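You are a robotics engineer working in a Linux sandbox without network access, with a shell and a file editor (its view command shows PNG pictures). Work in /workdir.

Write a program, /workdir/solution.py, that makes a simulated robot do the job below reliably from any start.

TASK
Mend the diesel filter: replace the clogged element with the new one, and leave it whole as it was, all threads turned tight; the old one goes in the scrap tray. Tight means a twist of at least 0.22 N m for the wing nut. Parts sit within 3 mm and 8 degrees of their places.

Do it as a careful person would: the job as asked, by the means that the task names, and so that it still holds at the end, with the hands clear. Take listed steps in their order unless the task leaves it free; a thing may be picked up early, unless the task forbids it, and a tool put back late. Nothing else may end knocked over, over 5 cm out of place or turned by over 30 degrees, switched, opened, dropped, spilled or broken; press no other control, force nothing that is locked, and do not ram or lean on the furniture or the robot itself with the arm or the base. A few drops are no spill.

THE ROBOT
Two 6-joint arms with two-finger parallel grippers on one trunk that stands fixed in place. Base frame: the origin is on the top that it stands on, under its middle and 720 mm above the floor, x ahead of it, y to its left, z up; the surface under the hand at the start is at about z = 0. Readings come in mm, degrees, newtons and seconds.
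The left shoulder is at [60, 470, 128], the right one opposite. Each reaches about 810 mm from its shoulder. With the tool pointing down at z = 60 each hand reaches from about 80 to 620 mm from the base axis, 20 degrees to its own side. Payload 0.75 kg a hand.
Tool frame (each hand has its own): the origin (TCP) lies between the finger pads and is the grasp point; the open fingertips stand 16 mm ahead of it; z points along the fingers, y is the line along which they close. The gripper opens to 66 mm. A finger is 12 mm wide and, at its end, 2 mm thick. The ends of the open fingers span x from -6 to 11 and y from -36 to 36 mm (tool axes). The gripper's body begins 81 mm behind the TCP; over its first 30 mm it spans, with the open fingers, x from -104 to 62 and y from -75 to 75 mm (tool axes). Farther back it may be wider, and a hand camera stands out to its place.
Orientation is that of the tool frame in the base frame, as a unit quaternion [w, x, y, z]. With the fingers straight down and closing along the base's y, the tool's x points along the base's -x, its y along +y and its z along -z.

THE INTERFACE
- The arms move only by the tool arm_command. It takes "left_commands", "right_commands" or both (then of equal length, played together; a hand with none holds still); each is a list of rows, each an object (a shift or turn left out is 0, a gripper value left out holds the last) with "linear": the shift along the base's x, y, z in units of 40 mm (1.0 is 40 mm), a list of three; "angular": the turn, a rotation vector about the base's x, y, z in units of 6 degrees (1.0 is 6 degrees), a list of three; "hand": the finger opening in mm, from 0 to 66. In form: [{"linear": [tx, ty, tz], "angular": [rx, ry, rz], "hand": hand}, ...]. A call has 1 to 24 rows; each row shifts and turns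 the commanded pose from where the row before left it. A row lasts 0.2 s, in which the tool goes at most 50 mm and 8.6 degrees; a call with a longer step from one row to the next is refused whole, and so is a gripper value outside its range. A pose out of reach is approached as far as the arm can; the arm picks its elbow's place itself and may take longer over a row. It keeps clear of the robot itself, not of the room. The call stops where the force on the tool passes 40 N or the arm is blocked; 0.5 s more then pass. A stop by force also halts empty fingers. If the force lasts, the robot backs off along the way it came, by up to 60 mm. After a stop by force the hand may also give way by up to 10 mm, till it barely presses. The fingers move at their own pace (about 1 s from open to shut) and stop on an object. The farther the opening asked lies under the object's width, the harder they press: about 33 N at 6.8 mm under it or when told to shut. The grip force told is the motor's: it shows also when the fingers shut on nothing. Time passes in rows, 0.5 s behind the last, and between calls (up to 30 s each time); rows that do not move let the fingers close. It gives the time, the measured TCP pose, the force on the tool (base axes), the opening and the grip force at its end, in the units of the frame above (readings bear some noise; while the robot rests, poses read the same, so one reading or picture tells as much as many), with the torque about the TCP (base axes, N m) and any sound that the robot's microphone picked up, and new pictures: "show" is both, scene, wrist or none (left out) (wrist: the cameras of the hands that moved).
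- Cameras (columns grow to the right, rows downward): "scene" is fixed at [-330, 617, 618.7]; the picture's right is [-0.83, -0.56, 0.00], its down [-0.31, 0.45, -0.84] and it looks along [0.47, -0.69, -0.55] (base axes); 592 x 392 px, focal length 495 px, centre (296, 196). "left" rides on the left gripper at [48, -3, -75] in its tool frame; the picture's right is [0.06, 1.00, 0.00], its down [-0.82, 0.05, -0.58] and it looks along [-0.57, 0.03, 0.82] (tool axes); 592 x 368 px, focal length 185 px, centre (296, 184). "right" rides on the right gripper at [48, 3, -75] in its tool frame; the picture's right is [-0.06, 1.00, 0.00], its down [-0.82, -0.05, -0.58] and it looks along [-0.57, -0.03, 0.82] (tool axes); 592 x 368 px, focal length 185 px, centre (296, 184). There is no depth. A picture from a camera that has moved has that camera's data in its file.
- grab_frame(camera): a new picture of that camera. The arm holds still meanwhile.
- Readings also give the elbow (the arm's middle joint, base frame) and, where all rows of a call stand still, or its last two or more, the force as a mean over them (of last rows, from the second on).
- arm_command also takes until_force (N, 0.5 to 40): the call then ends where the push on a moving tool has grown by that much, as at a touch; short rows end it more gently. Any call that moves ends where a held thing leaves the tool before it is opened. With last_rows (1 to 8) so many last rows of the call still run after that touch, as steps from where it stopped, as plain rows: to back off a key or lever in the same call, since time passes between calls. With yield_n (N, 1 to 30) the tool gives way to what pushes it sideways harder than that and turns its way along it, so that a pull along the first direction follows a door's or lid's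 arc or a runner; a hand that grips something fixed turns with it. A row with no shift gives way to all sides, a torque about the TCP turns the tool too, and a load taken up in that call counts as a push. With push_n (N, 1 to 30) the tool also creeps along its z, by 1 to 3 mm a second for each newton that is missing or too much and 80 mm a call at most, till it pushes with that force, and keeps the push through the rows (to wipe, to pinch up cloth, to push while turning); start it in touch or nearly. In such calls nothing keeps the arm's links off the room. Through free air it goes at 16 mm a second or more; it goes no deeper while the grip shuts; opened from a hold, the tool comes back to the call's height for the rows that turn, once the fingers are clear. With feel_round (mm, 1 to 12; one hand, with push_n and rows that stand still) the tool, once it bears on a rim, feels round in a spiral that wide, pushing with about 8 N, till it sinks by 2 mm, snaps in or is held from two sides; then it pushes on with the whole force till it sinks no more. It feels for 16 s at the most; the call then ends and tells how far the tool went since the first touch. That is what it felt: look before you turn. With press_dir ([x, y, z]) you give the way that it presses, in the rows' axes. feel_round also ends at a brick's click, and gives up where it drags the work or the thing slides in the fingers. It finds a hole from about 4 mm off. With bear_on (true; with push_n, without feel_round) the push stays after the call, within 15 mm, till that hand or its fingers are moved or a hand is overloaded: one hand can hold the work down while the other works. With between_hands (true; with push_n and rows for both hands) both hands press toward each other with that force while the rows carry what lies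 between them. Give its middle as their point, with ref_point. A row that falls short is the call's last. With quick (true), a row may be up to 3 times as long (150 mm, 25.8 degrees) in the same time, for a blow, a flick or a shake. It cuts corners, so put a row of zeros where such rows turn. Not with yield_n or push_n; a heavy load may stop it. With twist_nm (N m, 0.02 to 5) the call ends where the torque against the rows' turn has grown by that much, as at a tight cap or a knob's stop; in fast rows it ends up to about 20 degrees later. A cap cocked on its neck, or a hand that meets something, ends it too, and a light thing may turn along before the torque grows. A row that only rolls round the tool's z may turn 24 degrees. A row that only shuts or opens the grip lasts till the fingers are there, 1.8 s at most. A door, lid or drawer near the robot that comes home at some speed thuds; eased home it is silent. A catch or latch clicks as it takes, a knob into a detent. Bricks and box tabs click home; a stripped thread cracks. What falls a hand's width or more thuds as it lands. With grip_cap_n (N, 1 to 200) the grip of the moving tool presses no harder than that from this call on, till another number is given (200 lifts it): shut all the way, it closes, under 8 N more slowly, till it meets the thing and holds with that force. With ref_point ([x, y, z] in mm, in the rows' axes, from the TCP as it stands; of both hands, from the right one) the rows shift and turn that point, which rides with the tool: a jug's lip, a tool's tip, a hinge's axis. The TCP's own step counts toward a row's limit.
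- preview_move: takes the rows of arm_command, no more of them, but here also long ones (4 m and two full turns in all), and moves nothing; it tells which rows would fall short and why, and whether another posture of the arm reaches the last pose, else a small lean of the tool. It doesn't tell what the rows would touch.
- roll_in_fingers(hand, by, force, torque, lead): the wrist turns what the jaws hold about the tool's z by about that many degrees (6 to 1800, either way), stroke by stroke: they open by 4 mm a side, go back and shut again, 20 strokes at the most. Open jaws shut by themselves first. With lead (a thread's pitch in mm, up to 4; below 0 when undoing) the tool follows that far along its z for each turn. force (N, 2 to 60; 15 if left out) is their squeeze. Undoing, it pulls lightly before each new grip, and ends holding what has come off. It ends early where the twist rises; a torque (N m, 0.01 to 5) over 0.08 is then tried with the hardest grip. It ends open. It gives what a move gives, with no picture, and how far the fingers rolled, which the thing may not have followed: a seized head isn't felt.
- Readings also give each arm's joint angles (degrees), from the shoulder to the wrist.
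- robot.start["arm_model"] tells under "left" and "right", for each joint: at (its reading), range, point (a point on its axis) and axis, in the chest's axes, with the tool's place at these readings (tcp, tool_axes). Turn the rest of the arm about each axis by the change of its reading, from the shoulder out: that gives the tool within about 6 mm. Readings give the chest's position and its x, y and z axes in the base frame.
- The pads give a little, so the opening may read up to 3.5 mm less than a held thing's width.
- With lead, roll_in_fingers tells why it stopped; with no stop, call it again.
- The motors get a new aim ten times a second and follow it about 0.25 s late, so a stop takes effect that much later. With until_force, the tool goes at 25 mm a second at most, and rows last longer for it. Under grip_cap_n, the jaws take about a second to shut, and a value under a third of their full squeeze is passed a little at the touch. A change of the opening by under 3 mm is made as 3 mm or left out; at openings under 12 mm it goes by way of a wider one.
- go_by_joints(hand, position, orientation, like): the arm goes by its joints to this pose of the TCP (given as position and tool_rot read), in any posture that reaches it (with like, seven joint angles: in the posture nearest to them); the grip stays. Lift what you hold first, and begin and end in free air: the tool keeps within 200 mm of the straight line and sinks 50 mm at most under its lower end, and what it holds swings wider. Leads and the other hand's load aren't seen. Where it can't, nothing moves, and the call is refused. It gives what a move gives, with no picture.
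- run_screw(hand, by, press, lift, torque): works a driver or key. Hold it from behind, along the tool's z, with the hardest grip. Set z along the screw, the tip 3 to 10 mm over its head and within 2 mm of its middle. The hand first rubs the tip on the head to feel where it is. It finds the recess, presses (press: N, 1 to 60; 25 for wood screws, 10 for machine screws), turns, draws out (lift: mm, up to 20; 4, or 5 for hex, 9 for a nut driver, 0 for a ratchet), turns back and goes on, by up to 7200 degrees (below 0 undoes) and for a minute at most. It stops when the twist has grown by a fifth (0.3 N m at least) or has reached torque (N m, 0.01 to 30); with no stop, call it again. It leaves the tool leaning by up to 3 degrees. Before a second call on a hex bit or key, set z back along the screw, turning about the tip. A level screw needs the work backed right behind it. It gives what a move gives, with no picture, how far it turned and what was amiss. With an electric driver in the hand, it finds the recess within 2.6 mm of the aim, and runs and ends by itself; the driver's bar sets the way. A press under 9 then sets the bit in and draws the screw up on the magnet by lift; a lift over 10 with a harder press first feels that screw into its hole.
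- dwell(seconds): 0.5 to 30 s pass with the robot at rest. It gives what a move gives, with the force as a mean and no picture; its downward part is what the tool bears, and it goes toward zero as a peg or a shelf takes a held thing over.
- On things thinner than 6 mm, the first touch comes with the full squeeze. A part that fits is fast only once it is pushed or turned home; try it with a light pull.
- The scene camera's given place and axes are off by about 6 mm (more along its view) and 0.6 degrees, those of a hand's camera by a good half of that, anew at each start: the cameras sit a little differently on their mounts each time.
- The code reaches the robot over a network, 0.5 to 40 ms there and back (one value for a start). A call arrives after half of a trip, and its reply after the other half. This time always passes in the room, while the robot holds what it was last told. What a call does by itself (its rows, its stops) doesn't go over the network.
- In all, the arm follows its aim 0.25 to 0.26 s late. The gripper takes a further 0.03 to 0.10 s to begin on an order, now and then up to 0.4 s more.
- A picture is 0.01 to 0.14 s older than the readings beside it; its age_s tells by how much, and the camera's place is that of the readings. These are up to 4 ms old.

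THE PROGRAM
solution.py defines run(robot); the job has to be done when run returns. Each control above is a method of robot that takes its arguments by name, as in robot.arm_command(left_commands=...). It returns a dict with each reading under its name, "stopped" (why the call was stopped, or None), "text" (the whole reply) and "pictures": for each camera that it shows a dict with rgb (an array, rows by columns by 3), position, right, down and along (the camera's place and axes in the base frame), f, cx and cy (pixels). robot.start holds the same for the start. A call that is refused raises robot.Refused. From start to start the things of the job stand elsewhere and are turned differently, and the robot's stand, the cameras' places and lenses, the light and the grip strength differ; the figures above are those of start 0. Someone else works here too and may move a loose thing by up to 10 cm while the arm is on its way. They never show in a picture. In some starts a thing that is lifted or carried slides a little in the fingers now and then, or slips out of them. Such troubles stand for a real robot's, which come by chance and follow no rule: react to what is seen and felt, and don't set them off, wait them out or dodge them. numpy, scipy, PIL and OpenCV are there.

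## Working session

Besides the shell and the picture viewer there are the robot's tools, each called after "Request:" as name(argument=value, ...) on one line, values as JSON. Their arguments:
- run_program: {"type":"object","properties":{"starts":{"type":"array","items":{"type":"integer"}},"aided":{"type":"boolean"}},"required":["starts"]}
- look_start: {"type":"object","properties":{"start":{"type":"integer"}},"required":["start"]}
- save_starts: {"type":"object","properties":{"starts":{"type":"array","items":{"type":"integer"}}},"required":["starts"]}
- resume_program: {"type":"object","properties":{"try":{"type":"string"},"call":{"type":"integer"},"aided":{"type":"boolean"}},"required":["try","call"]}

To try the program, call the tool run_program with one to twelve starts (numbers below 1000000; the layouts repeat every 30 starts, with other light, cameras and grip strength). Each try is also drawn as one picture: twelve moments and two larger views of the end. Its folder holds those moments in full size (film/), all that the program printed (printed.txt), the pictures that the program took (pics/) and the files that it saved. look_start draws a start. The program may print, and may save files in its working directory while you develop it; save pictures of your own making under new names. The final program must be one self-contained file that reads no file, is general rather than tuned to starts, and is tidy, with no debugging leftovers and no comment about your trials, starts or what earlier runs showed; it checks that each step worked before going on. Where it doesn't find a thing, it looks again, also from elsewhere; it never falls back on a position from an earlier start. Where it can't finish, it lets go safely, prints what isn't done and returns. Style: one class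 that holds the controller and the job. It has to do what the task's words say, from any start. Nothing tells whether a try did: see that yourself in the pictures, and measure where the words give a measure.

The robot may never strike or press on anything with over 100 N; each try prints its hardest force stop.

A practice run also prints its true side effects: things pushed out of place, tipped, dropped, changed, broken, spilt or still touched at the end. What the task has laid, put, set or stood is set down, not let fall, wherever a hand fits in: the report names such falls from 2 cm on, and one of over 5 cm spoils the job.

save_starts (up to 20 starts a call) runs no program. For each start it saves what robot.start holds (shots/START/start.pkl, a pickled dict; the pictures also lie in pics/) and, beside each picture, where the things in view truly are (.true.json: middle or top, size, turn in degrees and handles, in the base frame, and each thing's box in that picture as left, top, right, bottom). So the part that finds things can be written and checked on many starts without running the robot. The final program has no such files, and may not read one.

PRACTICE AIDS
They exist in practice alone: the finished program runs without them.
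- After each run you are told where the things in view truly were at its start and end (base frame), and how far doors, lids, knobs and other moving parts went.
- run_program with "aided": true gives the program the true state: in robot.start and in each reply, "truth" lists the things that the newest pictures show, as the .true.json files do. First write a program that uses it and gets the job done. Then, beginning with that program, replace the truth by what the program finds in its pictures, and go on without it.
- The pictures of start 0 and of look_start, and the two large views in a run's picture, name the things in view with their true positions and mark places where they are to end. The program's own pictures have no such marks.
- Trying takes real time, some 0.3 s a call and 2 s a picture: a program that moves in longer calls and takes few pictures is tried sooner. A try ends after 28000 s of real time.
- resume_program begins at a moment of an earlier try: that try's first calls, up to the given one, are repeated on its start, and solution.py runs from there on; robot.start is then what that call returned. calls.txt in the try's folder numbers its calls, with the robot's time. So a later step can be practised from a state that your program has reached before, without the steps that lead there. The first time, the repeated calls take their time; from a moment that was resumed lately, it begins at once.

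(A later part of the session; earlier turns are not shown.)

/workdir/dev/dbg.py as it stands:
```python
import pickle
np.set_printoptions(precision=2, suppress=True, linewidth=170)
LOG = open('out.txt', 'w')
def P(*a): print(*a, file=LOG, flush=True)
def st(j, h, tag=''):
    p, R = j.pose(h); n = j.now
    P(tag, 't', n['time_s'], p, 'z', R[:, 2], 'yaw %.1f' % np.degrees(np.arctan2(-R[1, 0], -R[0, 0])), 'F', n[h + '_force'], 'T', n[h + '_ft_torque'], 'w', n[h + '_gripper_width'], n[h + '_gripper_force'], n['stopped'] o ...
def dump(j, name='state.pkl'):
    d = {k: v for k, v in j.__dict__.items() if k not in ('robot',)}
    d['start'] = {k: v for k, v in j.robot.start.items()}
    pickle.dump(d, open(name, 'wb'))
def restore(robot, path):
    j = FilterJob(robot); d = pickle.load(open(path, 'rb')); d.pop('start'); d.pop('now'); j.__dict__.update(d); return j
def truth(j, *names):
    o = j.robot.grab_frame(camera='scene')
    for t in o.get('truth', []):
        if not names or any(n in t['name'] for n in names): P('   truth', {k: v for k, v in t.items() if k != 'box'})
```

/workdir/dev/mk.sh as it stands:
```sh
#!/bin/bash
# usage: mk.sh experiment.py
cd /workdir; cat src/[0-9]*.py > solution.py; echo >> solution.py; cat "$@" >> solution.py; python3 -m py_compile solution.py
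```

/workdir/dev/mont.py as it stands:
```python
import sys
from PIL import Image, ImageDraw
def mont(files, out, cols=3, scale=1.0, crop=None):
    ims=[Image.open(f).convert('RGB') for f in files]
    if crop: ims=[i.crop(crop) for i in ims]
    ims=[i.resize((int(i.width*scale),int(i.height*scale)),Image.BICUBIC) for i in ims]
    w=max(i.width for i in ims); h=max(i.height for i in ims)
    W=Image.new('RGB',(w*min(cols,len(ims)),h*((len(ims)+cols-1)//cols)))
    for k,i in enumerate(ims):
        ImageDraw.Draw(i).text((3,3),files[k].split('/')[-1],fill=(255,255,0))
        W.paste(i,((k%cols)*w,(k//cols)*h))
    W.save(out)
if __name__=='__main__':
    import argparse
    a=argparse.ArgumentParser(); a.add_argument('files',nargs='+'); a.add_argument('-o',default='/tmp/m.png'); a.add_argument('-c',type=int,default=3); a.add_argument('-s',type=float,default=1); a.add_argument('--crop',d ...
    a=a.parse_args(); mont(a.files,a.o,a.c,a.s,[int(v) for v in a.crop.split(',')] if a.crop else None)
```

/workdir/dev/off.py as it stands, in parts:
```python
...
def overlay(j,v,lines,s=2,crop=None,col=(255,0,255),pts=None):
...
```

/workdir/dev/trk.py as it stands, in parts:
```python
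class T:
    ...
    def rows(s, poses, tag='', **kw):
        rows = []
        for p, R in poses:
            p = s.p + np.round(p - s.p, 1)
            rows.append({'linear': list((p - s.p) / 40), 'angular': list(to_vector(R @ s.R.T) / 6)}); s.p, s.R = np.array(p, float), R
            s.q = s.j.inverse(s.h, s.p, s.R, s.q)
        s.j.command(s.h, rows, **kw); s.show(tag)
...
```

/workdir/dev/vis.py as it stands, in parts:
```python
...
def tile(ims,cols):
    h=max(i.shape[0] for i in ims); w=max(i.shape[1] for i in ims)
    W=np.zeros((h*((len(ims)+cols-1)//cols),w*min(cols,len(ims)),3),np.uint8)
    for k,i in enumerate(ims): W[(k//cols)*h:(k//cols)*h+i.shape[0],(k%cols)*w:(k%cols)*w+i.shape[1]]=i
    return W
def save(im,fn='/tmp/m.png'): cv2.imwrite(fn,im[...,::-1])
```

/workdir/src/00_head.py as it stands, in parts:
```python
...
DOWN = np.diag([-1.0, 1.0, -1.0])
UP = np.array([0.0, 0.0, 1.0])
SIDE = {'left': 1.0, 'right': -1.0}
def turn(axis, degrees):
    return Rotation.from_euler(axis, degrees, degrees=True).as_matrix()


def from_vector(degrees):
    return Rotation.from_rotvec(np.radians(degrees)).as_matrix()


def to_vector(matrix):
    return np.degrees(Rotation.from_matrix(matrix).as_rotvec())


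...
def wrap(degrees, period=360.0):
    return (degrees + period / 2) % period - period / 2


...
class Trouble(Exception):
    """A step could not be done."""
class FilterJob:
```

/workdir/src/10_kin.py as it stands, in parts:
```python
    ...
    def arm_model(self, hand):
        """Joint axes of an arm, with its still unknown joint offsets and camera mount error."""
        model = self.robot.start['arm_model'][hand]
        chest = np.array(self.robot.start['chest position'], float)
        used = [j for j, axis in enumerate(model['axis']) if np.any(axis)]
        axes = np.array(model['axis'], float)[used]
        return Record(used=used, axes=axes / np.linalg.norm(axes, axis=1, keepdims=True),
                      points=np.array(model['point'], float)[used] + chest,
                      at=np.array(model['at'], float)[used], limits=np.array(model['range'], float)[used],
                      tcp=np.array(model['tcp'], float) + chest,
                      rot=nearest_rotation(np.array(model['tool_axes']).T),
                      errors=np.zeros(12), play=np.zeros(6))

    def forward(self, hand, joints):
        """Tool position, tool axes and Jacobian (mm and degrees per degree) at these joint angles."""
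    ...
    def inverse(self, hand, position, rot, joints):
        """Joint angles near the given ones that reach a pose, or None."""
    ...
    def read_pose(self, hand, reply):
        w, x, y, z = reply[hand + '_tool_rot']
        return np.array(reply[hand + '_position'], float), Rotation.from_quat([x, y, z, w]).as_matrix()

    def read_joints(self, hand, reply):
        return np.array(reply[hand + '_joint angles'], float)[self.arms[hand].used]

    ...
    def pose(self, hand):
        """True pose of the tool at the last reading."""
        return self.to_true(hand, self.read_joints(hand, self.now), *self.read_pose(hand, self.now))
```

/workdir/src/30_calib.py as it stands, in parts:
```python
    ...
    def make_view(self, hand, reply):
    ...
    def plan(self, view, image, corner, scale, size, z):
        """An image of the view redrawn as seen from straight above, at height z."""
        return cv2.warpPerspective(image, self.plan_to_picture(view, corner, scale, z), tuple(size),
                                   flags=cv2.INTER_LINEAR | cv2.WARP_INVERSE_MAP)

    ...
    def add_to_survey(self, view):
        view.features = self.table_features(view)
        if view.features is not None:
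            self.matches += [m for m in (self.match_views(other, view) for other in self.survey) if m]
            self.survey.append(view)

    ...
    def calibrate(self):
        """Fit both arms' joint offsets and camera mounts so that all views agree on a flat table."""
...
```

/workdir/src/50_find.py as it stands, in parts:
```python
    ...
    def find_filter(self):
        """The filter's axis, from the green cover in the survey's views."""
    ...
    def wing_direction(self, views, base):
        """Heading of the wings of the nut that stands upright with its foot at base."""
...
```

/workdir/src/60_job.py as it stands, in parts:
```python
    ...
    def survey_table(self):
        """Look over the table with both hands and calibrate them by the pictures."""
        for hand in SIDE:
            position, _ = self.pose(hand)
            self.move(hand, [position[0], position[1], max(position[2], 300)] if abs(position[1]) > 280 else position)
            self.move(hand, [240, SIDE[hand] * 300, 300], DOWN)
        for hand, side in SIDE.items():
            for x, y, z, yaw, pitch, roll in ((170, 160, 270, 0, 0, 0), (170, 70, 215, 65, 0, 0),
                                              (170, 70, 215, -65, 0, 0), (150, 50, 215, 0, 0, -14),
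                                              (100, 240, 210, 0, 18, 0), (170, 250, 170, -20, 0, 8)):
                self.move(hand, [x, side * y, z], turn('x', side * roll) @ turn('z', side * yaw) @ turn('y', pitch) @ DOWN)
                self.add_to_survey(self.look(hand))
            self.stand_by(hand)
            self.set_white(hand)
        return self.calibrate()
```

```bash
cd /workdir && cat > src/20_motion.py <<'EOF'

    # ------------------------------------------------------------------ motion

    def fine_joints(self, hand):
        """Joint angles as read, sharpened by the finer reading of the tool's pose."""
        joints = self.read_joints(hand, self.now)
        position, rot = self.read_pose(hand, self.now)
        tcp, axes, jacobian = self.forward(hand, joints)
        miss = np.r_[position - tcp, to_vector(rot @ axes.T)]
        return joints + np.linalg.solve(jacobian.T @ jacobian + np.eye(6), jacobian.T @ miss)

    def softness(self, hand, joints):
        """How far each joint sags under its aim, and the half width of its friction band."""
        lever = -self.forward(hand, joints)[2][2]
        return (np.array([0, 0.15 * lever[1] - 0.22, 0.45, 0, 0.12 * lever[4], 0]),
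                np.array([0.14, 0.091 * lever[1], 0.39, 0.17, 0.22, 0.17]))

    def take_aim(self, hand):
        """Give the arm a known aim, a little above where it stands."""
        position, rot = self.read_pose(hand, self.now)
        position, quaternion = np.round(position + 10 * UP, 1), np.round(Rotation.from_matrix(rot).as_quat(), 3)
        self.now = self.robot.go_by_joints(hand=hand, position=list(position), orientation=list(np.roll(quaternion, 1)),
                                           like=self.now[hand + '_joint angles'])
        self.arms[hand].aim = position, Rotation.from_quat(quaternion).as_matrix()

    def command(self, hand, aims, opening=None, **options):
        """Lead the arm's aim through the given poses; ends at the first stop and tells it."""
        arm = self.arms[hand]
        for first in range(0, len(aims), 24):
            (position, rot), rows = arm.aim, []
            for after, after_rot in aims[first:first + 24]:
                shift = np.round(after - position, 1)
                rows.append({'linear': list(shift / 40), 'angular': list(to_vector(after_rot @ rot.T) / 6)})
                position, rot = position + shift, after_rot
            if opening is not None and first == 0:
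                rows[0]['hand'] = float(opening)
            self.now = self.robot.arm_command(**{hand + '_commands': rows}, **options)
            arm.aim = self.read_pose(hand, self.now) if self.now['stopped'] else (position, rot)
            if self.now['stopped']:
                break
        return self.now['stopped']

    def wait(self, hand, rows=1, **options):
        return self.command(hand, [self.arms[hand].aim] * rows, **options)

    def follow(self, hand, path, rest=0, **options):
        """Take the arm through true joint angles, leading each joint by its sag and its friction."""
        arm = self.arms[hand]
        joints = self.fine_joints(hand)
        sag, band = self.softness(hand, joints)
        lead = np.clip(self.inverse(hand, *arm.aim, joints) + sag - joints, -1.3 * band, 1.3 * band)
        aims = []
        for true in path:
            step = true - arm.errors[:6] - joints
            joints = joints + step
            sag, band = self.softness(hand, joints)
            lead += np.clip(np.abs(step) / 0.06, 0, 1) * (np.sign(step) * band - lead)
            aims.append(self.forward(hand, joints - sag + lead)[:2])
        return self.command(hand, aims + aims[-1:] * rest, **options)

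    def relax(self, hand):
        """Let the arm stop pushing against whatever holds its tool."""
        joints = self.fine_joints(hand)
        self.command(hand, [self.forward(hand, joints - self.softness(hand, joints)[0])[:2]])

    def solve(self, hand, poses):
        """True joint angles for a run of poses that begins near the present one."""
        joints, path = self.fine_joints(hand) + self.arms[hand].errors[:6], []
        for position, rot in poses:
            joints = self.inverse(hand, position, rot, joints)
            if joints is None:
                raise Trouble('the %s hand cannot reach %s' % (hand, np.round(position)))
            path.append(joints)
        return path

    def line(self, hand, position, rot, step=30.0, angle=7.0):
        """Poses along the straight line from where the tool is to a pose."""
        start, start_rot = self.pose(hand)
        swing = to_vector(rot @ start_rot.T)
        count = int(np.ceil(max(np.linalg.norm(position - start) / step, np.linalg.norm(swing) / angle, 1e-6)))
        return [(start + part * (position - start), from_vector(part * swing) @ start_rot)
                for part in np.arange(1, count + 1) / count]

    def move(self, hand, position, rot=None, step=30.0, **options):
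        rot = self.pose(hand)[1] if rot is None else rot
        return self.follow(hand, self.solve(hand, self.line(hand, np.asarray(position, float), rot, step)), **options)

    def look(self, hand):
        """A fresh view from a hand's camera, once the arm has come to rest."""
        self.wait(hand)
        picture = self.robot.grab_frame(camera=hand)
        return self.make_view(hand, {**self.now, **picture})
EOF
sed -i 's/errors=np.zeros(12), play=np.zeros(6))/errors=np.zeros(12), aim=None)/' src/10_kin.py
python3 - <<'EOF'
s=open('/workdir/src/60_job.py').read()
s=s.replace("""        for hand in SIDE:
            position, _ = self.pose(hand)
""","""        for hand in SIDE:
            self.take_aim(hand)
            position, _ = self.pose(hand)
""")
open('/workdir/src/60_job.py','w').write(s)
EOF
cat > dev/e5.py <<'EOF'
def run(robot):
    np.set_printoptions(precision=1, suppress=True, linewidth=170)
    j = FilterJob(robot); h = 'left'
    j.take_aim('left'); j.take_aim('right')
    j.move('right', [280, -300, 300])
    rng = np.random.default_rng(0)
    for C in ([170, 50, 190.], [200, -20, 180.], [100, 250, 130.]):
      j.move(h, [C[0], C[1], 200], DOWN)
      u = np.array(C) - [60, 470, 0]; u[2] = 0; u /= np.linalg.norm(u); B = np.array([u, [-u[1], u[0], 0], [0, 0, 1]])
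      for k in range(8):
            Q = np.array(C) + rng.uniform(-1, 1, 3) * [15, 15, 3] + [0, 0, 10]
            E = []
            for it in range(6):
                j.move(h, Q, DOWN); E.append(B @ (j.pose(h)[0] - Q))
            for it in range(3):
                Q = Q - [0, 0, 6]
                j.move(h, Q, DOWN, step=2); E.append(B @ (j.pose(h)[0] - Q))
            P(' '.join('%4.1f %4.1f %4.1f |' % tuple(e) for e in E))
      P()
EOF
dev/mk.sh dev/dbg.py dev/e5.py
```

```text
(no output)
```

Request:
run_program(starts=[0], aided=true)

```text
start 0: the program ran to its end; ended at 200 s after 222 calls; force stops 0; side effects: none; picture: runs/018_start0/film.png
truly, at the start (base frame, mm): filter head middle [153.0, 61.0, 72.0], turned -85.0 degrees; new element middle [90.0, 302.0, 39.0], turned -43.0 degrees; filter cover middle [153.0, 61.0, 87.0], turned -85.0 degrees; copper washer middle [153.0, 61.0, 135.0], turned -85.0 degrees; wing nut middle [153.0, 61.0, 147.0], turned -85.0 degrees; leaflet middle [401.0, 20.0, 133.0], turned -95.0 degrees; scrap tray middle [108.0, -226.0, 18.0], turned -114.0 degrees; filter board middle [79.0, 291.0, 11.0], turned -77.0 degrees; thick short bolt middle [452.0, 469.0, 11.0], turned 67.0 degrees; thin short bolt middle [478.0, 505.0, 9.0], turned 105.0 degrees
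truly, at the end (base frame, mm): filter head middle [153.0, 61.0, 72.0], turned -85.0 degrees; new element middle [90.0, 302.0, 39.0], turned -43.0 degrees; filter cover middle [153.0, 61.0, 87.0], turned -85.0 degrees; copper washer middle [153.0, 61.0, 135.0], turned -85.0 degrees; wing nut middle [153.0, 61.0, 147.0], turned -85.0 degrees; filter board middle [79.0, 291.0, 11.0], turned -77.0 degrees; scrap tray middle [108.0, -226.0, 18.0], turned -114.0 degrees; leaflet middle [401.0, 20.0, 133.0], turned -95.0 degrees
```

```bash
cd /workdir && cat runs/018_start0/out.txt
```

```text
 3.0  0.1 -0.7 |  1.2  0.9 -0.8 |  1.3  0.2 -1.6 |  0.5  0.4 -1.3 |  0.4  0.4 -1.2 |  0.3  0.3 -1.1 |  0.2 -0.1 -0.6 |  0.5 -0.1  0.5 |  0.9 -0.6  0.1 |
 0.8  0.4  0.5 |  0.6 -0.5  0.1 |  1.0 -0.2 -0.2 |  0.9 -0.1 -0.1 |  0.8 -0.1 -0.1 |  0.3 -0.1 -0.4 | -0.3  0.1 -1.1 | -0.3  0.1  0.2 | -0.1 -0.1 -0.1 |
-0.5  0.6 -1.3 |  0.8 -0.3  0.3 |  0.6 -0.1 -0.2 | -0.1 -0.2 -0.3 | -0.1 -0.1  0.8 |  0.4  0.0 -0.5 |  0.1 -0.0  0.7 |  0.1 -0.5 -0.9 | -0.3  0.1 -0.1 |
-0.8  1.0 -2.7 | -0.8  0.7 -0.3 |  0.8  0.6  0.5 |  0.4  0.5  0.3 |  0.4  0.5  0.2 |  0.4  0.5  0.2 |  0.6  0.6 -0.6 |  0.4 -0.2 -1.1 | -0.2  0.0 -1.8 |
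-0.4 -0.0 -1.1 |  0.2 -0.3 -0.2 |  0.4 -0.3 -0.4 | -0.1 -0.4  1.2 |  0.1 -0.4  1.6 |  0.0 -0.3  1.6 |  0.0 -0.8 -0.3 |  0.9  0.2 -0.2 |  0.4  0.2  0.2 |
 0.1 -1.1 -0.5 | -1.1 -1.1 -0.0 |  0.5  0.1  0.2 | -0.5  0.7 -0.1 |  0.8 -0.2 -0.7 | -0.5  0.1  0.4 |  0.2  0.3  1.4 | -0.5 -0.4 -1.2 | -0.4 -0.3 -0.2 |
-0.2 -0.2 -0.5 |  0.7 -0.2 -1.0 | -0.1 -0.5 -0.5 |  0.2 -0.8 -1.4 | -0.1 -0.3  1.0 |  0.2  0.2 -0.1 | -0.1 -0.2 -0.5 | -0.3  0.2 -1.1 | -0.4  0.1 -0.9 |
-1.6  1.2 -1.8 | -1.1  0.8 -0.2 |  0.3  0.8 -1.0 |  0.3 -0.0 -0.9 | -0.4  0.2 -1.7 |  0.3  0.2 -0.4 |  0.3  0.2 -0.7 |  0.3 -0.8 -1.2 | -0.2  0.0 -0.6 |

 1.5 -0.9  0.0 |  0.7 -1.1 -1.5 | -0.1 -0.4 -0.4 | -0.1 -0.4  0.0 | -0.1 -0.8  0.3 | -0.3  0.1  0.7 |  0.6 -0.5  0.3 |  0.4  0.2 -0.9 |  0.1  0.3 -1.9 |
 1.9  0.9 -1.4 |  1.3  0.6 -0.7 | -0.6 -0.2 -1.2 | -0.2 -0.1  0.3 |  0.2 -0.5 -0.1 | -0.0 -0.7 -1.8 | -0.4 -0.2 -1.2 | -0.2  0.8 -3.6 |  0.3  0.2 -2.1 |
-0.7 -0.8 -1.3 | -0.5 -0.3 -1.0 | -0.3 -0.4 -0.7 | -0.3 -0.4 -0.7 | -0.2 -0.3 -0.7 | -0.2 -0.3 -0.7 |  0.4 -0.5 -0.9 |  0.3 -0.3 -0.3 |  0.1  0.1 -0.9 |
-1.1  1.3 -1.7 | -0.9 -0.0  0.0 |  0.0 -0.1 -0.7 |  0.3 -0.1 -0.5 |  0.3 -0.1 -0.6 |  0.3 -0.1 -0.7 | -0.3 -0.9 -0.2 |  0.6  0.9 -0.7 |  0.2  1.1 -0.9 |
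-0.0  0.7 -0.7 | -1.0 -0.1 -0.6 | -0.2 -0.2 -1.2 |  0.4 -0.4  0.5 |  0.4 -0.9 -0.5 | -0.7 -0.3 -0.1 |  0.5 -0.0 -0.3 |  0.5 -0.0 -0.6 |  0.5 -0.1 -0.7 |
-0.4 -0.4 -0.7 |  0.0 -0.5 -0.3 | -0.0 -0.6 -0.1 |  0.1 -0.2 -0.1 |  0.0 -0.0 -0.2 |  0.2  0.3 -0.3 |  0.3 -0.0 -0.5 |  0.6  0.0  0.5 | -0.2  0.3 -1.5 |
 0.0  1.3 -0.4 |  0.3  0.6 -2.0 | -0.5  1.0  0.4 |  0.9 -0.3 -0.8 |  0.4 -0.7 -0.9 |  0.1  0.6 -1.2 |  0.2 -0.3  0.6 |  0.1  0.1 -0.1 | -0.7  0.4 -0.6 |
-0.4  0.5 -0.8 |  0.4  0.5 -0.2 |  0.5  0.1 -0.3 |  0.5  0.1 -0.3 |  0.4 -0.0 -0.4 |  0.5 -0.1 -0.4 |  0.3 -0.8 -1.4 | -0.0 -0.2 -1.1 | -0.4  0.8 -4.9 |

-0.2  0.5  1.0 | -0.4 -0.2 -1.1 | -0.4 -0.3  0.5 | -0.3 -0.3  0.1 | -0.5  0.4 -1.0 | -0.2  0.0  0.2 |  0.4 -0.1 -0.3 |  0.6 -0.3  0.2 | -0.1  0.1  0.1 |
-0.9 -0.1 -0.9 |  0.1  0.2  0.2 |  0.5 -0.3  0.3 |  0.5  0.0  0.0 |  0.6  0.0  0.0 |  0.4 -0.7  0.0 | -0.1 -0.5 -0.1 | -0.2 -0.4  0.0 | -0.0 -0.2  0.5 |
-1.2 -0.7 -0.4 |  0.2  0.1 -0.3 |  0.4  0.0 -0.3 |  0.3 -0.0 -0.3 |  0.3 -0.0 -0.4 |  0.2 -0.0 -0.4 | -0.5 -0.2 -0.5 | -0.7 -0.2  0.6 | -1.2 -0.3  0.7 |
 0.4  0.0 -0.4 |  0.1  0.3 -0.2 | -0.0  0.3 -0.3 | -0.3 -0.3  0.2 |  0.2  0.6 -0.2 |  0.3  0.4 -0.2 |  0.1 -0.2  0.5 |  0.6 -0.2  0.5 |  0.3  0.1 -0.4 |
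-0.3  0.2  0.1 | -0.8 -0.3  0.6 |  0.4 -0.0  0.4 |  0.8 -0.1 -0.2 | -0.4 -0.2  0.1 | -0.4 -0.3  0.1 |  0.6  0.1 -0.3 |  0.1 -0.5 -0.9 |  0.5 -0.1 -0.0 |
-0.3 -0.3 -1.7 | -0.2  0.1 -0.3 | -0.1  0.1 -0.1 | -0.0  0.6 -0.0 | -0.0  0.2  0.1 |  0.1 -0.3  0.2 | -0.9 -0.4  0.3 |  0.2 -0.2  0.1 |  0.4 -0.4  0.5 |
 1.2 -0.9 -1.2 | -0.3 -0.3 -1.4 | -0.2  0.2 -0.6 | -0.4  0.1  0.1 | -0.2  0.2  0.3 | -0.3  0.2  0.2 |  0.5 -0.9  0.8 | -0.0  0.0  0.4 |  0.1 -0.1  0.5 |
-0.6  0.7  0.7 | -0.7  0.4  0.5 | -0.9  0.1  0.2 | -1.0  0.0  0.1 | -0.0  0.0 -0.7 | -0.0 -0.1 -0.8 |  0.6 -0.1  0.0 |  0.2 -0.1 -0.6 |  0.4 -0.1 -0.2 |
```

```bash
cd /workdir && cat > dev/x.py <<'EOF'
def RZ(yaw): return turn('z', yaw) @ DOWN
def settle(j, h, p, R, tol=0.5, n=5):
    p = np.array(p, float)
    for k in range(n):
        q, Q = j.pose(h)
        if np.linalg.norm((q - p)[:2]) < tol and abs(q[2] - p[2]) < 1.2: break
        j.move(h, p, R)
def spin(j, h, p0, p1, y0, y1, step=8, **kw):
    n = int(np.ceil(abs(y1 - y0) / step))
    return j.follow(h, j.solve(h, [(p0 + (p1 - p0) * k / n, RZ(y0 + (y1 - y0) * k / n)) for k in range(1, n + 1)]), **kw)
def roll(j, h, by, dz=0, step=20, **kw):
    p, R = j.arms[h].aim; n = int(np.ceil(abs(by) / step))
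    return j.command(h, [(p + UP * dz * k / n, R @ turn('z', -by * k / n)) for k in range(1, n + 1)], **kw)
def grip(j, h, w, **kw): j.wait(h, opening=w, **kw)
def yaw_of(j, h):
    R = j.pose(h)[1]; return np.degrees(np.arctan2(-R[1, 0], -R[0, 0]))
EOF
cat > dev/e7.py <<'EOF'
def run(robot):
    j = FilterJob(robot)
    P('calib', j.survey_table())
    c = j.find_filter(); P('filter', c); j.c = c
    h = 'left'; j.extra = []
    for yaw in (70, 0, -70, -175):
        j.move(h, [c[0], c[1], 195], RZ(yaw)); v = j.look(h); j.add_to_survey(v); j.extra.append(v)
    P('calib', j.calibrate()); P(j.arms['left'].errors, j.arms['right'].errors, j.white)
    c = j.c = j.find_filter(); P('filter', j.c)
    y0 = wrap(j.wing_direction(j.extra, np.r_[j.c, 137])[0] - 90 + 175, 180) - 175; P(y0)
    z = 160.5
    j.move(h, np.r_[c, 180], RZ(y0), opening=58); j.move(h, np.r_[c, z], RZ(y0), step=8)
    for k in range(12):
        p = np.r_[c, z]
        settle(j, h, p, RZ(y0)); st(j, h, 'settled %d' % k)
        grip(j, h, 0); st(j, h, 'shut')
        roll(j, h, 180, 0.625); st(j, h, 'turn')
        if k >= 6:
            p0 = j.pose(h)[0]
            j.move(h, p0 + 3 * UP, step=1); st(j, h, 'pull')
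            if j.pose(h)[0][2] - p0[2] > 2: break
            j.move(h, p0)
        grip(j, h, 58); st(j, h, 'open')
        if k % 2: truth(j, 'nut', 'head')
        z += 0.625
        roll(j, h, -180); st(j, h, 'back')
    j.look(h); truth(j, 'nut', 'head', 'cover', 'washer')
    dump(j)
EOF
dev/mk.sh dev/dbg.py dev/x.py dev/e7.py
```

```text
(no output)
```

Request:
run_program(starts=[0], aided=true)

```text
start 0: the program ran to its end; ended at 171 s after 139 calls; force stops 0; side effects: df nut is still touched; picture: runs/019_start0/film.png
truly, at the start (base frame, mm): filter head middle [153.0, 61.0, 72.0], turned -85.0 degrees; new element middle [90.0, 302.0, 39.0], turned -43.0 degrees; filter cover middle [153.0, 61.0, 87.0], turned -85.0 degrees; copper washer middle [153.0, 61.0, 135.0], turned -85.0 degrees; wing nut middle [153.0, 61.0, 147.0], turned -85.0 degrees; leaflet middle [401.0, 20.0, 133.0], turned -95.0 degrees; scrap tray middle [108.0, -226.0, 18.0], turned -114.0 degrees; filter board middle [79.0, 291.0, 11.0], turned -77.0 degrees; thick short bolt middle [452.0, 469.0, 11.0], turned 67.0 degrees; thin short bolt middle [478.0, 505.0, 9.0], turned 105.0 degrees
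truly, at the end (base frame, mm): filter head middle [153.0, 62.0, 72.0], turned -85.0 degrees; new element middle [90.0, 302.0, 39.0], turned -43.0 degrees; filter cover middle [153.0, 62.0, 87.0], turned -85.0 degrees; copper washer middle [153.0, 62.0, 136.0], turned -85.0 degrees; wing nut middle [152.0, 61.0, 158.0], turned -88.0 degrees; scrap top [108.0, -226.0, 4.0], turned -114.0 degrees; leaflet middle [401.0, 20.0, 133.0], turned -95.0 degrees; filter board middle [79.0, 291.0, 11.0], turned -77.0 degrees; scrap tray middle [108.0, -226.0, 18.0], turned -114.0 degrees
```

```bash
cd /workdir && cat runs/019_start0/out.txt | cut -c1-200; tail -1 runs/019_start0/calls.txt
```

```text
calib 0.2183479736777732
filter [157.78  60.67]
calib 0.2170884825102099
[-0.33 -0.46  0.21  0.49 -1.26  1.7  -2.23  0.83  0.91 -0.01 -0.08 -0.06] [ 0.21 -0.17 -0.24  0.58 -2.11  0.95 -2.12  1.19 -1.77  0.44  0.05  0.11] {'left': array([130.62, 115.75,  98.57]), 'right': a
filter [157.54  61.01]
-174.647823506882
settled 0 t 74.0 [158.21  60.41 160.84] z [ 0. -0. -1.] yaw -174.6 F [0.7, -2.4, -2.1] T [-0.01, -0.04, -0.03] w 58.1 0.1  
shut t 75.4 [158.    61.12 161.12] z [ 0. -0. -1.] yaw -174.6 F [0.8, -2.7, -1.4] T [0.08, -0.05, 0.0] w 43.6 33.2  
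turn t 77.7 [158.62  60.82 161.83] z [ 0. -0. -1.] yaw 5.0 F [-0.1, 0.5, -1.6] T [0.18, -0.13, 0.0] w 43.6 33.1  
open t 78.7 [158.33  60.62 162.24] z [ 0. -0. -1.] yaw 5.5 F [0.7, 0.3, -2.1] T [-0.04, -0.07, -0.03] w 58.4 0.1  
back t 81.0 [157.72  60.12 163.45] z [-0.   -0.01 -1.  ] yaw -173.9 F [0.6, -3.2, -0.5] T [0.07, 0.07, 0.0] w 58.4 0.1  
settled 1 t 81.7 [157.6   60.62 161.33] z [ 0. -0. -1.] yaw -174.9 F [0.5, -0.3, 1.8] T [0.12, 0.08, 0.02] w 58.4 0.0  
shut t 83.3 [157.68  61.11 160.81] z [ 0. -0. -1.] yaw -174.9 F [-0.5, 2.6, 5.1] T [0.01, 0.05, -0.02] w 43.2 33.2  
turn t 85.7 [158.92  61.03 161.13] z [ 0. -0. -1.] yaw 4.5 F [0.4, 2.7, 3.1] T [-0.11, -0.04, -0.06] w 42.9 32.1  
open t 87.4 [158.91  61.03 161.22] z [ 0. -0. -1.] yaw 4.7 F [-0.2, 1.5, -0.3] T [-0.01, -0.06, -0.01] w 58.1 0.0  
   truth {'name': 'filter head', 'centre': [153.0, 61.0, 72.0], 'size': [160.0, 110.0, 143.0], 'yaw': -85.0, 'tilt': 0, 'foot_top_z': [0.0, 143.0]}
   truth {'name': 'wing nut', 'centre': [153.0, 61.0, 149.0], 'size': [45.0, 16.0, 21.0], 'yaw': -86.0, 'tilt': 0, 'foot_top_z': [138.0, 159.0]}
back t 89.7 [157.4   60.61 159.81] z [ 0.  0. -1.] yaw -174.5 F [0.0, -1.7, 1.8] T [0.13, 0.07, 0.05] w 58.1 0.0  
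settled 2 t 91.9 [157.38  61.03 162.11] z [-0.  0. -1.] yaw -174.6 F [1.0, -4.5, 0.2] T [0.08, -0.07, 0.02] w 58.1 0.1  
shut t 93.3 [157.09  61.01 162.13] z [-0. -0. -1.] yaw -174.7 F [1.8, -5.5, -0.4] T [0.37, 0.08, 0.02] w 43.6 33.1  
turn t 95.6 [159.6   61.45 162.93] z [ 0. -0. -1.] yaw 4.8 F [1.4, -2.4, 0.9] T [0.06, -0.09, -0.07] w 43.6 33.0  
open t 96.5 [158.62  60.93 162.75] z [-0.   -0.01 -1.  ] yaw 5.4 F [1.3, -5.2, 0.0] T [-0.03, 0.05, -0.02] w 58.4 0.0  
back t 98.9 [158.91  61.72 162.53] z [-0.   -0.01 -1.  ] yaw -174.1 F [0.9, -3.3, 0.4] T [0.0, 0.04, -0.02] w 58.4 0.1  
settled 3 t 102.7 [158.52  60.63 162.22] z [-0.  0. -1.] yaw -174.7 F [-1.0, 5.7, -1.4] T [0.02, -0.03, -0.01] w 58.4 0.0  
shut t 104.3 [158.92  60.33 162.23] z [-0. -0. -1.] yaw -174.7 F [-2.6, 8.9, 0.1] T [-0.3, -0.09, -0.02] w 43.6 32.7  
turn t 106.6 [158.11  60.33 162.82] z [ 0.  0. -1.] yaw 4.7 F [-0.7, 4.0, 3.2] T [0.19, 0.03, -0.05] w 43.6 32.7  
open t 108.3 [158.11  60.33 162.72] z [-0.  0. -1.] yaw 4.7 F [0.7, -2.1, 0.3] T [0.06, -0.04, -0.04] w 58.4 0.0  
   truth {'name': 'filter head', 'centre': [153.0, 60.0, 72.0], 'size': [160.0, 110.0, 143.0], 'yaw': -85.0, 'tilt': 0, 'foot_top_z': [0.0, 143.0]}
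   truth {'name': 'wing nut', 'centre': [153.0, 60.0, 150.0], 'size': [45.0, 16.0, 21.0], 'yaw': -87.0, 'tilt': 0, 'foot_top_z': [139.0, 160.0]}
back t 110.7 [158.91  59.23 162.74] z [ 0. -0. -1.] yaw -174.2 F [-0.9, 4.1, -0.6] T [-0.07, 0.01, 0.02] w 58.4 0.1  
settled 4 t 112.1 [158.    61.13 163.02] z [-0. -0. -1.] yaw -174.7 F [1.5, -7.2, 1.3] T [0.14, -0.01, 0.01] w 58.4 0.1  
shut t 113.7 [157.7   60.61 163.04] z [-0.   -0.01 -1.  ] yaw -174.6 F [1.1, -5.9, -0.5] T [0.18, 0.11, -0.02] w 43.6 33.3  
turn t 116.0 [159.12  60.93 163.65] z [ 0.   -0.01 -1.  ] yaw 4.8 F [3.1, -5.7, -1.0] T [0.05, -0.15, -0.02] w 43.6 33.0  
open t 117.8 [159.12  60.83 163.65] z [ 0.   -0.01 -1.  ] yaw 5.0 F [0.9, -0.6, 0.8] T [0.1, 0.0, 0.03] w 58.4 0.0  
back t 120.1 [156.69  60.92 163.84] z [ 0.   -0.01 -1.  ] yaw -174.1 F [2.0, -6.3, 0.6] T [0.14, 0.13, 0.02] w 58.4 0.0  
settled 5 t 123.7 [157.19  61.81 163.91] z [-0.  0. -1.] yaw -174.9 F [-0.2, -0.3, 1.7] T [-0.17, -0.02, 0.0] w 58.4 0.0  
shut t 125.1 [157.49  61.33 163.82] z [ 0. -0. -1.] yaw -174.9 F [0.6, -2.3, 0.4] T [-0.09, -0.01, 0.03] w 43.6 33.0  
turn t 127.4 [159.11  61.44 164.52] z [ 0.  0. -1.] yaw 4.4 F [0.7, -1.5, 6.9] T [-0.06, -0.04, -0.01] w 43.6 32.6  
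open t 129.2 [159.11  61.54 164.52] z [ 0.  0. -1.] yaw 4.5 F [-0.4, -1.3, 1.3] T [0.05, -0.04, 0.0] w 58.4 0.1  
   truth {'name': 'filter head', 'centre': [153.0, 61.0, 72.0], 'size': [160.0, 110.0, 143.0], 'yaw': -85.0, 'tilt': 0, 'foot_top_z': [0.0, 143.0]}
   truth {'name': 'wing nut', 'centre': [153.0, 61.0, 151.0], 'size': [45.0, 16.0, 21.0], 'yaw': -88.0, 'tilt': 0, 'foot_top_z': [141.0, 162.0]}
back t 131.5 [158.19  63.33 163.07] z [-0.    0.01 -1.  ] yaw -174.2 F [-0.6, 0.0, 2.4] T [0.05, 0.06, 0.0] w 58.4 0.2  
settled 6 t 132.4 [157.69  60.72 164.43] z [-0. -0. -1.] yaw -174.6 F [-0.6, 2.4, 0.0] T [0.15, 0.05, 0.04] w 58.4 0.1  
shut t 134.1 [156.6   60.52 164.53] z [-0. -0. -1.] yaw -174.8 F [-0.3, 2.5, 4.9] T [0.17, 0.12, -0.02] w 43.6 32.7  
turn t 136.4 [160.02  60.75 165.12] z [ 0.  0. -1.] yaw 4.6 F [-0.6, 6.3, 0.0] T [-0.28, -0.07, -0.06] w 43.6 32.9  
pull t 137.5 [159.81  61.23 165.29] z [ 0.    0.01 -1.  ] yaw 4.7 F [-0.8, 2.9, -11.8] T [-0.26, -0.08, 0.02] w 43.6 32.6  
open t 140.0 [159.91  61.13 165.17] z [ 0.    0.01 -1.  ] yaw 4.7 F [0.3, -1.2, 0.5] T [0.05, -0.07, -0.01] w 58.4 0.1  
back t 142.3 [160.02  59.55 165.52] z [-0.    0.01 -1.  ] yaw -174.8 F [-1.7, 3.1, -1.1] T [0.12, 0.08, 0.04] w 58.4 0.1  
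settled 7 t 143.0 [157.6   61.02 163.92] z [ 0. -0. -1.] yaw -174.9 F [0.5, -7.4, 1.5] T [0.12, 0.0, -0.02] w 58.4 0.1  
shut t 144.6 [157.1   61.13 164.22] z [ 0. -0. -1.] yaw -174.4 F [2.5, -6.1, -0.1] T [-0.01, 0.06, 0.04] w 42.9 33.3  
turn t 146.9 [159.5   61.66 164.51] z [ 0.01 -0.   -1.  ] yaw 5.0 F [1.7, -3.1, -0.2] T [0.0, -0.13, -0.08] w 42.9 32.8  
pull t 148.1 [159.    62.03 164.71] z [ 0.  0. -1.] yaw 5.0 F [0.0, 1.1, -12.4] T [-0.49, -0.17, 0.01] w 42.9 32.6  
open t 150.6 [159.    62.03 164.6 ] z [ 0.  0. -1.] yaw 5.0 F [-0.3, -0.8, 0.3] T [0.0, -0.05, -0.01] w 57.8 0.1  
   truth {'name': 'filter head', 'centre': [153.0, 62.0, 72.0], 'size': [160.0, 110.0, 143.0], 'yaw': -85.0, 'tilt': 0, 'foot_top_z': [0.0, 143.0]}
   truth {'name': 'wing nut', 'centre': [153.0, 62.0, 152.0], 'size': [45.0, 16.0, 21.0], 'yaw': -89.0, 'tilt': 0, 'foot_top_z': [142.0, 163.0]}
back t 152.9 [160.71  61.24 163.71] z [ 0.  0. -1.] yaw -174.7 F [-0.3, 3.2, 0.6] T [0.09, 0.06, 0.05] w 57.8 0.1  
settled 8 t 154.3 [157.6   60.95 166.12] z [ 0. -0. -1.] yaw -174.8 F [0.9, -4.7, 0.0] T [0.08, -0.03, -0.01] w 57.8 0.1  
shut t 155.9 [157.3   61.74 166.01] z [-0.  0. -1.] yaw -174.7 F [0.2, -2.0, 0.1] T [0.08, -0.02, 0.0] w 43.6 32.8  
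turn t 158.4 [158.29  62.04 166.61] z [-0.  0. -1.] yaw 5.3 F [2.0, -2.3, 0.0] T [-0.14, -0.18, -0.02] w 43.6 32.8  
pull t 159.5 [158.5   62.05 168.51] z [-0.  0. -1.] yaw 5.4 F [0.4, -1.1, -3.7] T [-0.15, -0.08, -0.05] w 43.6 33.1  
open t 161.7 [158.3   62.35 167.1 ] z [-0.  0. -1.] yaw 5.5 F [-0.2, -1.0, -0.1] T [0.04, -0.05, 0.0] w 58.4 0.1  
back t 164.1 [158.61  62.33 164.58] z [-0.    0.01 -1.  ] yaw -174.0 F [-0.2, -1.1, 2.7] T [0.1, 0.07, 0.0] w 58.4 0.0  
settled 9 t 165.5 [157.51  60.91 165.12] z [-0.  0. -1.] yaw -174.8 F [2.0, -7.0, 0.7] T [0.17, 0.05, 0.04] w 58.4 0.1  
shut t 167.1 [157.3   61.73 165.22] z [-0.  0. -1.] yaw -174.8 F [0.1, -0.3, -0.4] T [-0.17, 0.0, -0.01] w 42.9 33.0  
turn t 169.5 [158.09  61.74 166.43] z [ 0. -0. -1.] yaw 5.2 F [0.4, -2.6, -0.3] T [-0.15, -0.08, -0.01] w 42.9 33.0  
pull t 170.6 [157.79  61.45 169.82] z [ 0. -0. -1.] yaw 5.4 F [0.3, 1.1, -3.1] T [-0.15, 0.01, 0.0] w 42.9 32.8  
   truth {'name': 'filter head', 'centre': [153.0, 62.0, 72.0], 'size': [160.0, 110.0, 143.0], 'yaw': -85.0, 'tilt': 0, 'foot_top_z': [0.0, 143.0]}
   truth {'name': 'filter cover', 'centre': [153.0, 62.0, 87.0], 'size': [58.0, 58.0, 94.0], 'yaw': -85.0, 'tilt': 0, 'foot_top_z': [40.0, 134.0]}
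   truth {'name': 'copper washer', 'centre': [153.0, 62.0, 136.0], 'size': [24.0, 24.0, 3.0], 'yaw': -85.0, 'tilt': 0, 'foot_top_z': [134.0, 137.0]}
   truth {'name': 'wing nut', 'centre': [152.0, 61.0, 158.0], 'size': [45.0, 16.0, 21.0], 'yaw': -88.0, 'tilt': 0, 'foot_top_z': [147.0, 169.0]}
139 171.4 s grab_frame
```

```bash
cd /workdir && cat > dev/e7.py <<'EOF'
def run(robot):
    j = restore(robot, '/workdir/runs/019_start0/state.pkl'); h = 'left'; c = j.c
    j.move(h, np.r_[c, 185], step=8); j.v1 = j.look(h)
    j.move(h, [100, 290, 185], RZ(0)); j.v2 = j.look(h)
    j.move(h, [60, 240, 130], RZ(0)); j.v3 = j.look(h)
    j.move(h, [60, 240, 130], RZ(-90)); j.v4 = j.look(h)
    dump(j)
EOF
dev/mk.sh dev/dbg.py dev/x.py dev/e7.py
```

```text
(no output)
```

Request:
resume_program(try="019_start0", call=139, aided=true)

```text
start 0: the program ran to its end; ended at 182 s after 12 calls; force stops 0; side effects: df nut is still touched; picture: runs/020_start0/film.png
truly, at the start (base frame, mm): filter head middle [153.0, 61.0, 72.0], turned -85.0 degrees; new element middle [90.0, 302.0, 39.0], turned -43.0 degrees; filter cover middle [153.0, 61.0, 87.0], turned -85.0 degrees; copper washer middle [153.0, 61.0, 135.0], turned -85.0 degrees; wing nut middle [153.0, 61.0, 147.0], turned -85.0 degrees; leaflet middle [401.0, 20.0, 133.0], turned -95.0 degrees; scrap tray middle [108.0, -226.0, 18.0], turned -114.0 degrees; filter board middle [79.0, 291.0, 11.0], turned -77.0 degrees; thick short bolt middle [452.0, 469.0, 11.0], turned 67.0 degrees; thin short bolt middle [478.0, 505.0, 9.0], turned 105.0 degrees
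truly, at the end (base frame, mm): filter head middle [153.0, 62.0, 72.0], turned -85.0 degrees; new element middle [90.0, 302.0, 39.0], turned -43.0 degrees; filter cover middle [153.0, 62.0, 87.0], turned -85.0 degrees; copper washer middle [153.0, 62.0, 136.0], turned -85.0 degrees; wing nut middle [56.0, 240.0, 119.0], turned 177.0 degrees; scrap top [108.0, -226.0, 4.0], turned -114.0 degrees; filter board middle [79.0, 291.0, 11.0], turned -77.0 degrees; scrap tray middle [108.0, -226.0, 18.0], turned -114.0 degrees; leaflet middle [401.0, 20.0, 133.0], turned -95.0 degrees
```

```bash
cd /workdir && python3 dev/mont.py $(ls runs/020_start0/pics/*left.png | tail -4) -c 2 -s 1.3; tail -1 runs/020_start0/calls.txt
```

```text
151 181.6 s grab_frame
```

View /tmp/m.png

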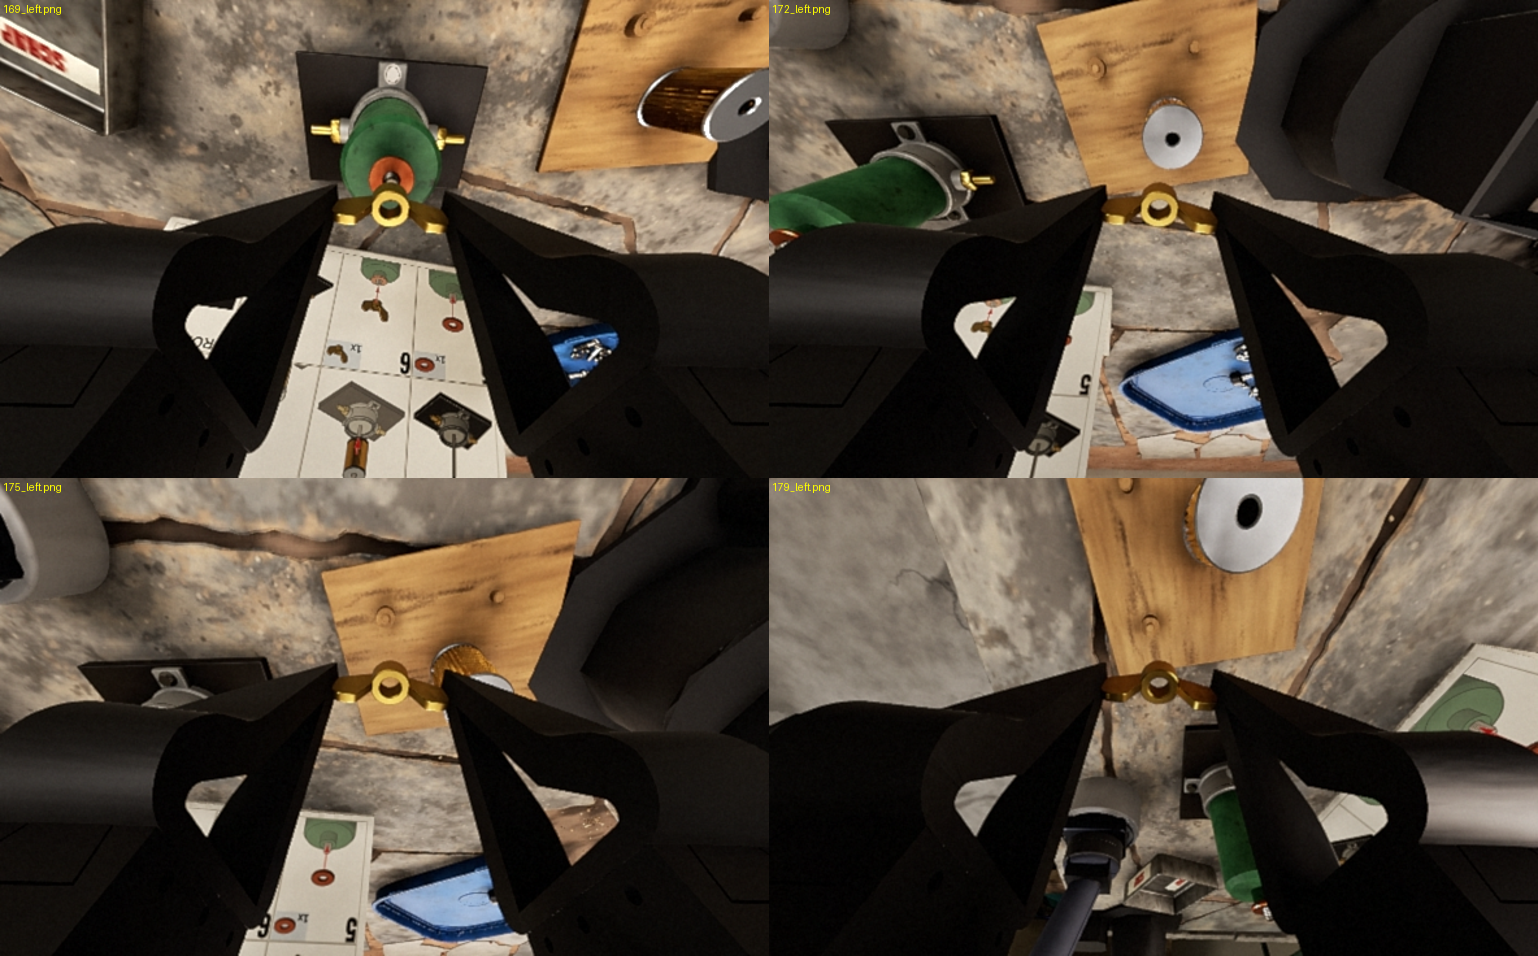

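```bash
cd /workdir && cat >> dev/off.py <<'EOF'
def load(path):
    d=pickle.load(open(path,'rb')); j=FilterJob.__new__(FilterJob); j.robot=Record(start=d.pop('start')); j.__dict__.update(d); return j
def grid(im,corner,scale,step=20):
    im=np.ascontiguousarray(im.astype(np.uint8))
    for x in range(int(np.ceil(corner[0]/step))*step,int(corner[0]+im.shape[1]*scale),step):
        u=int((x-corner[0])/scale); cv2.line(im,(u,0),(u,6),(255,255,0)); cv2.putText(im,str(x),(u-10,16),0,0.3,(255,255,0))
    for y in range(int(np.ceil(corner[1]/step))*step,int(corner[1]+im.shape[0]*scale),step):
        u=int((y-corner[1])/scale); cv2.line(im,(0,u),(6,u),(255,255,0)); cv2.putText(im,str(y),(8,u+3),0,0.3,(255,255,0))
    return im
EOF
cat > /tmp/a.py <<'EOF'
exec(open('/workdir/dev/off.py').read())
j=load('runs/020_start0/state.pkl')
ims=[]
for v in (j.v2,j.v3,j.v4):
    c=(-30,180); ims.append(grid(j.plan(v,v.rgb,c,0.45,(500,500),9),c,0.45))
for v,p in ((j.v1,[158,61,140]),(j.v1,[20,240,15]),(j.v3,[25,240,15])):
    ims.append(cv2.resize(overlay(j,v,[],6,(np.array(p,float),42)),(500,500)))
save(tile(ims,3))
EOF
python3 /tmp/a.py
```

```text
(no output)
```

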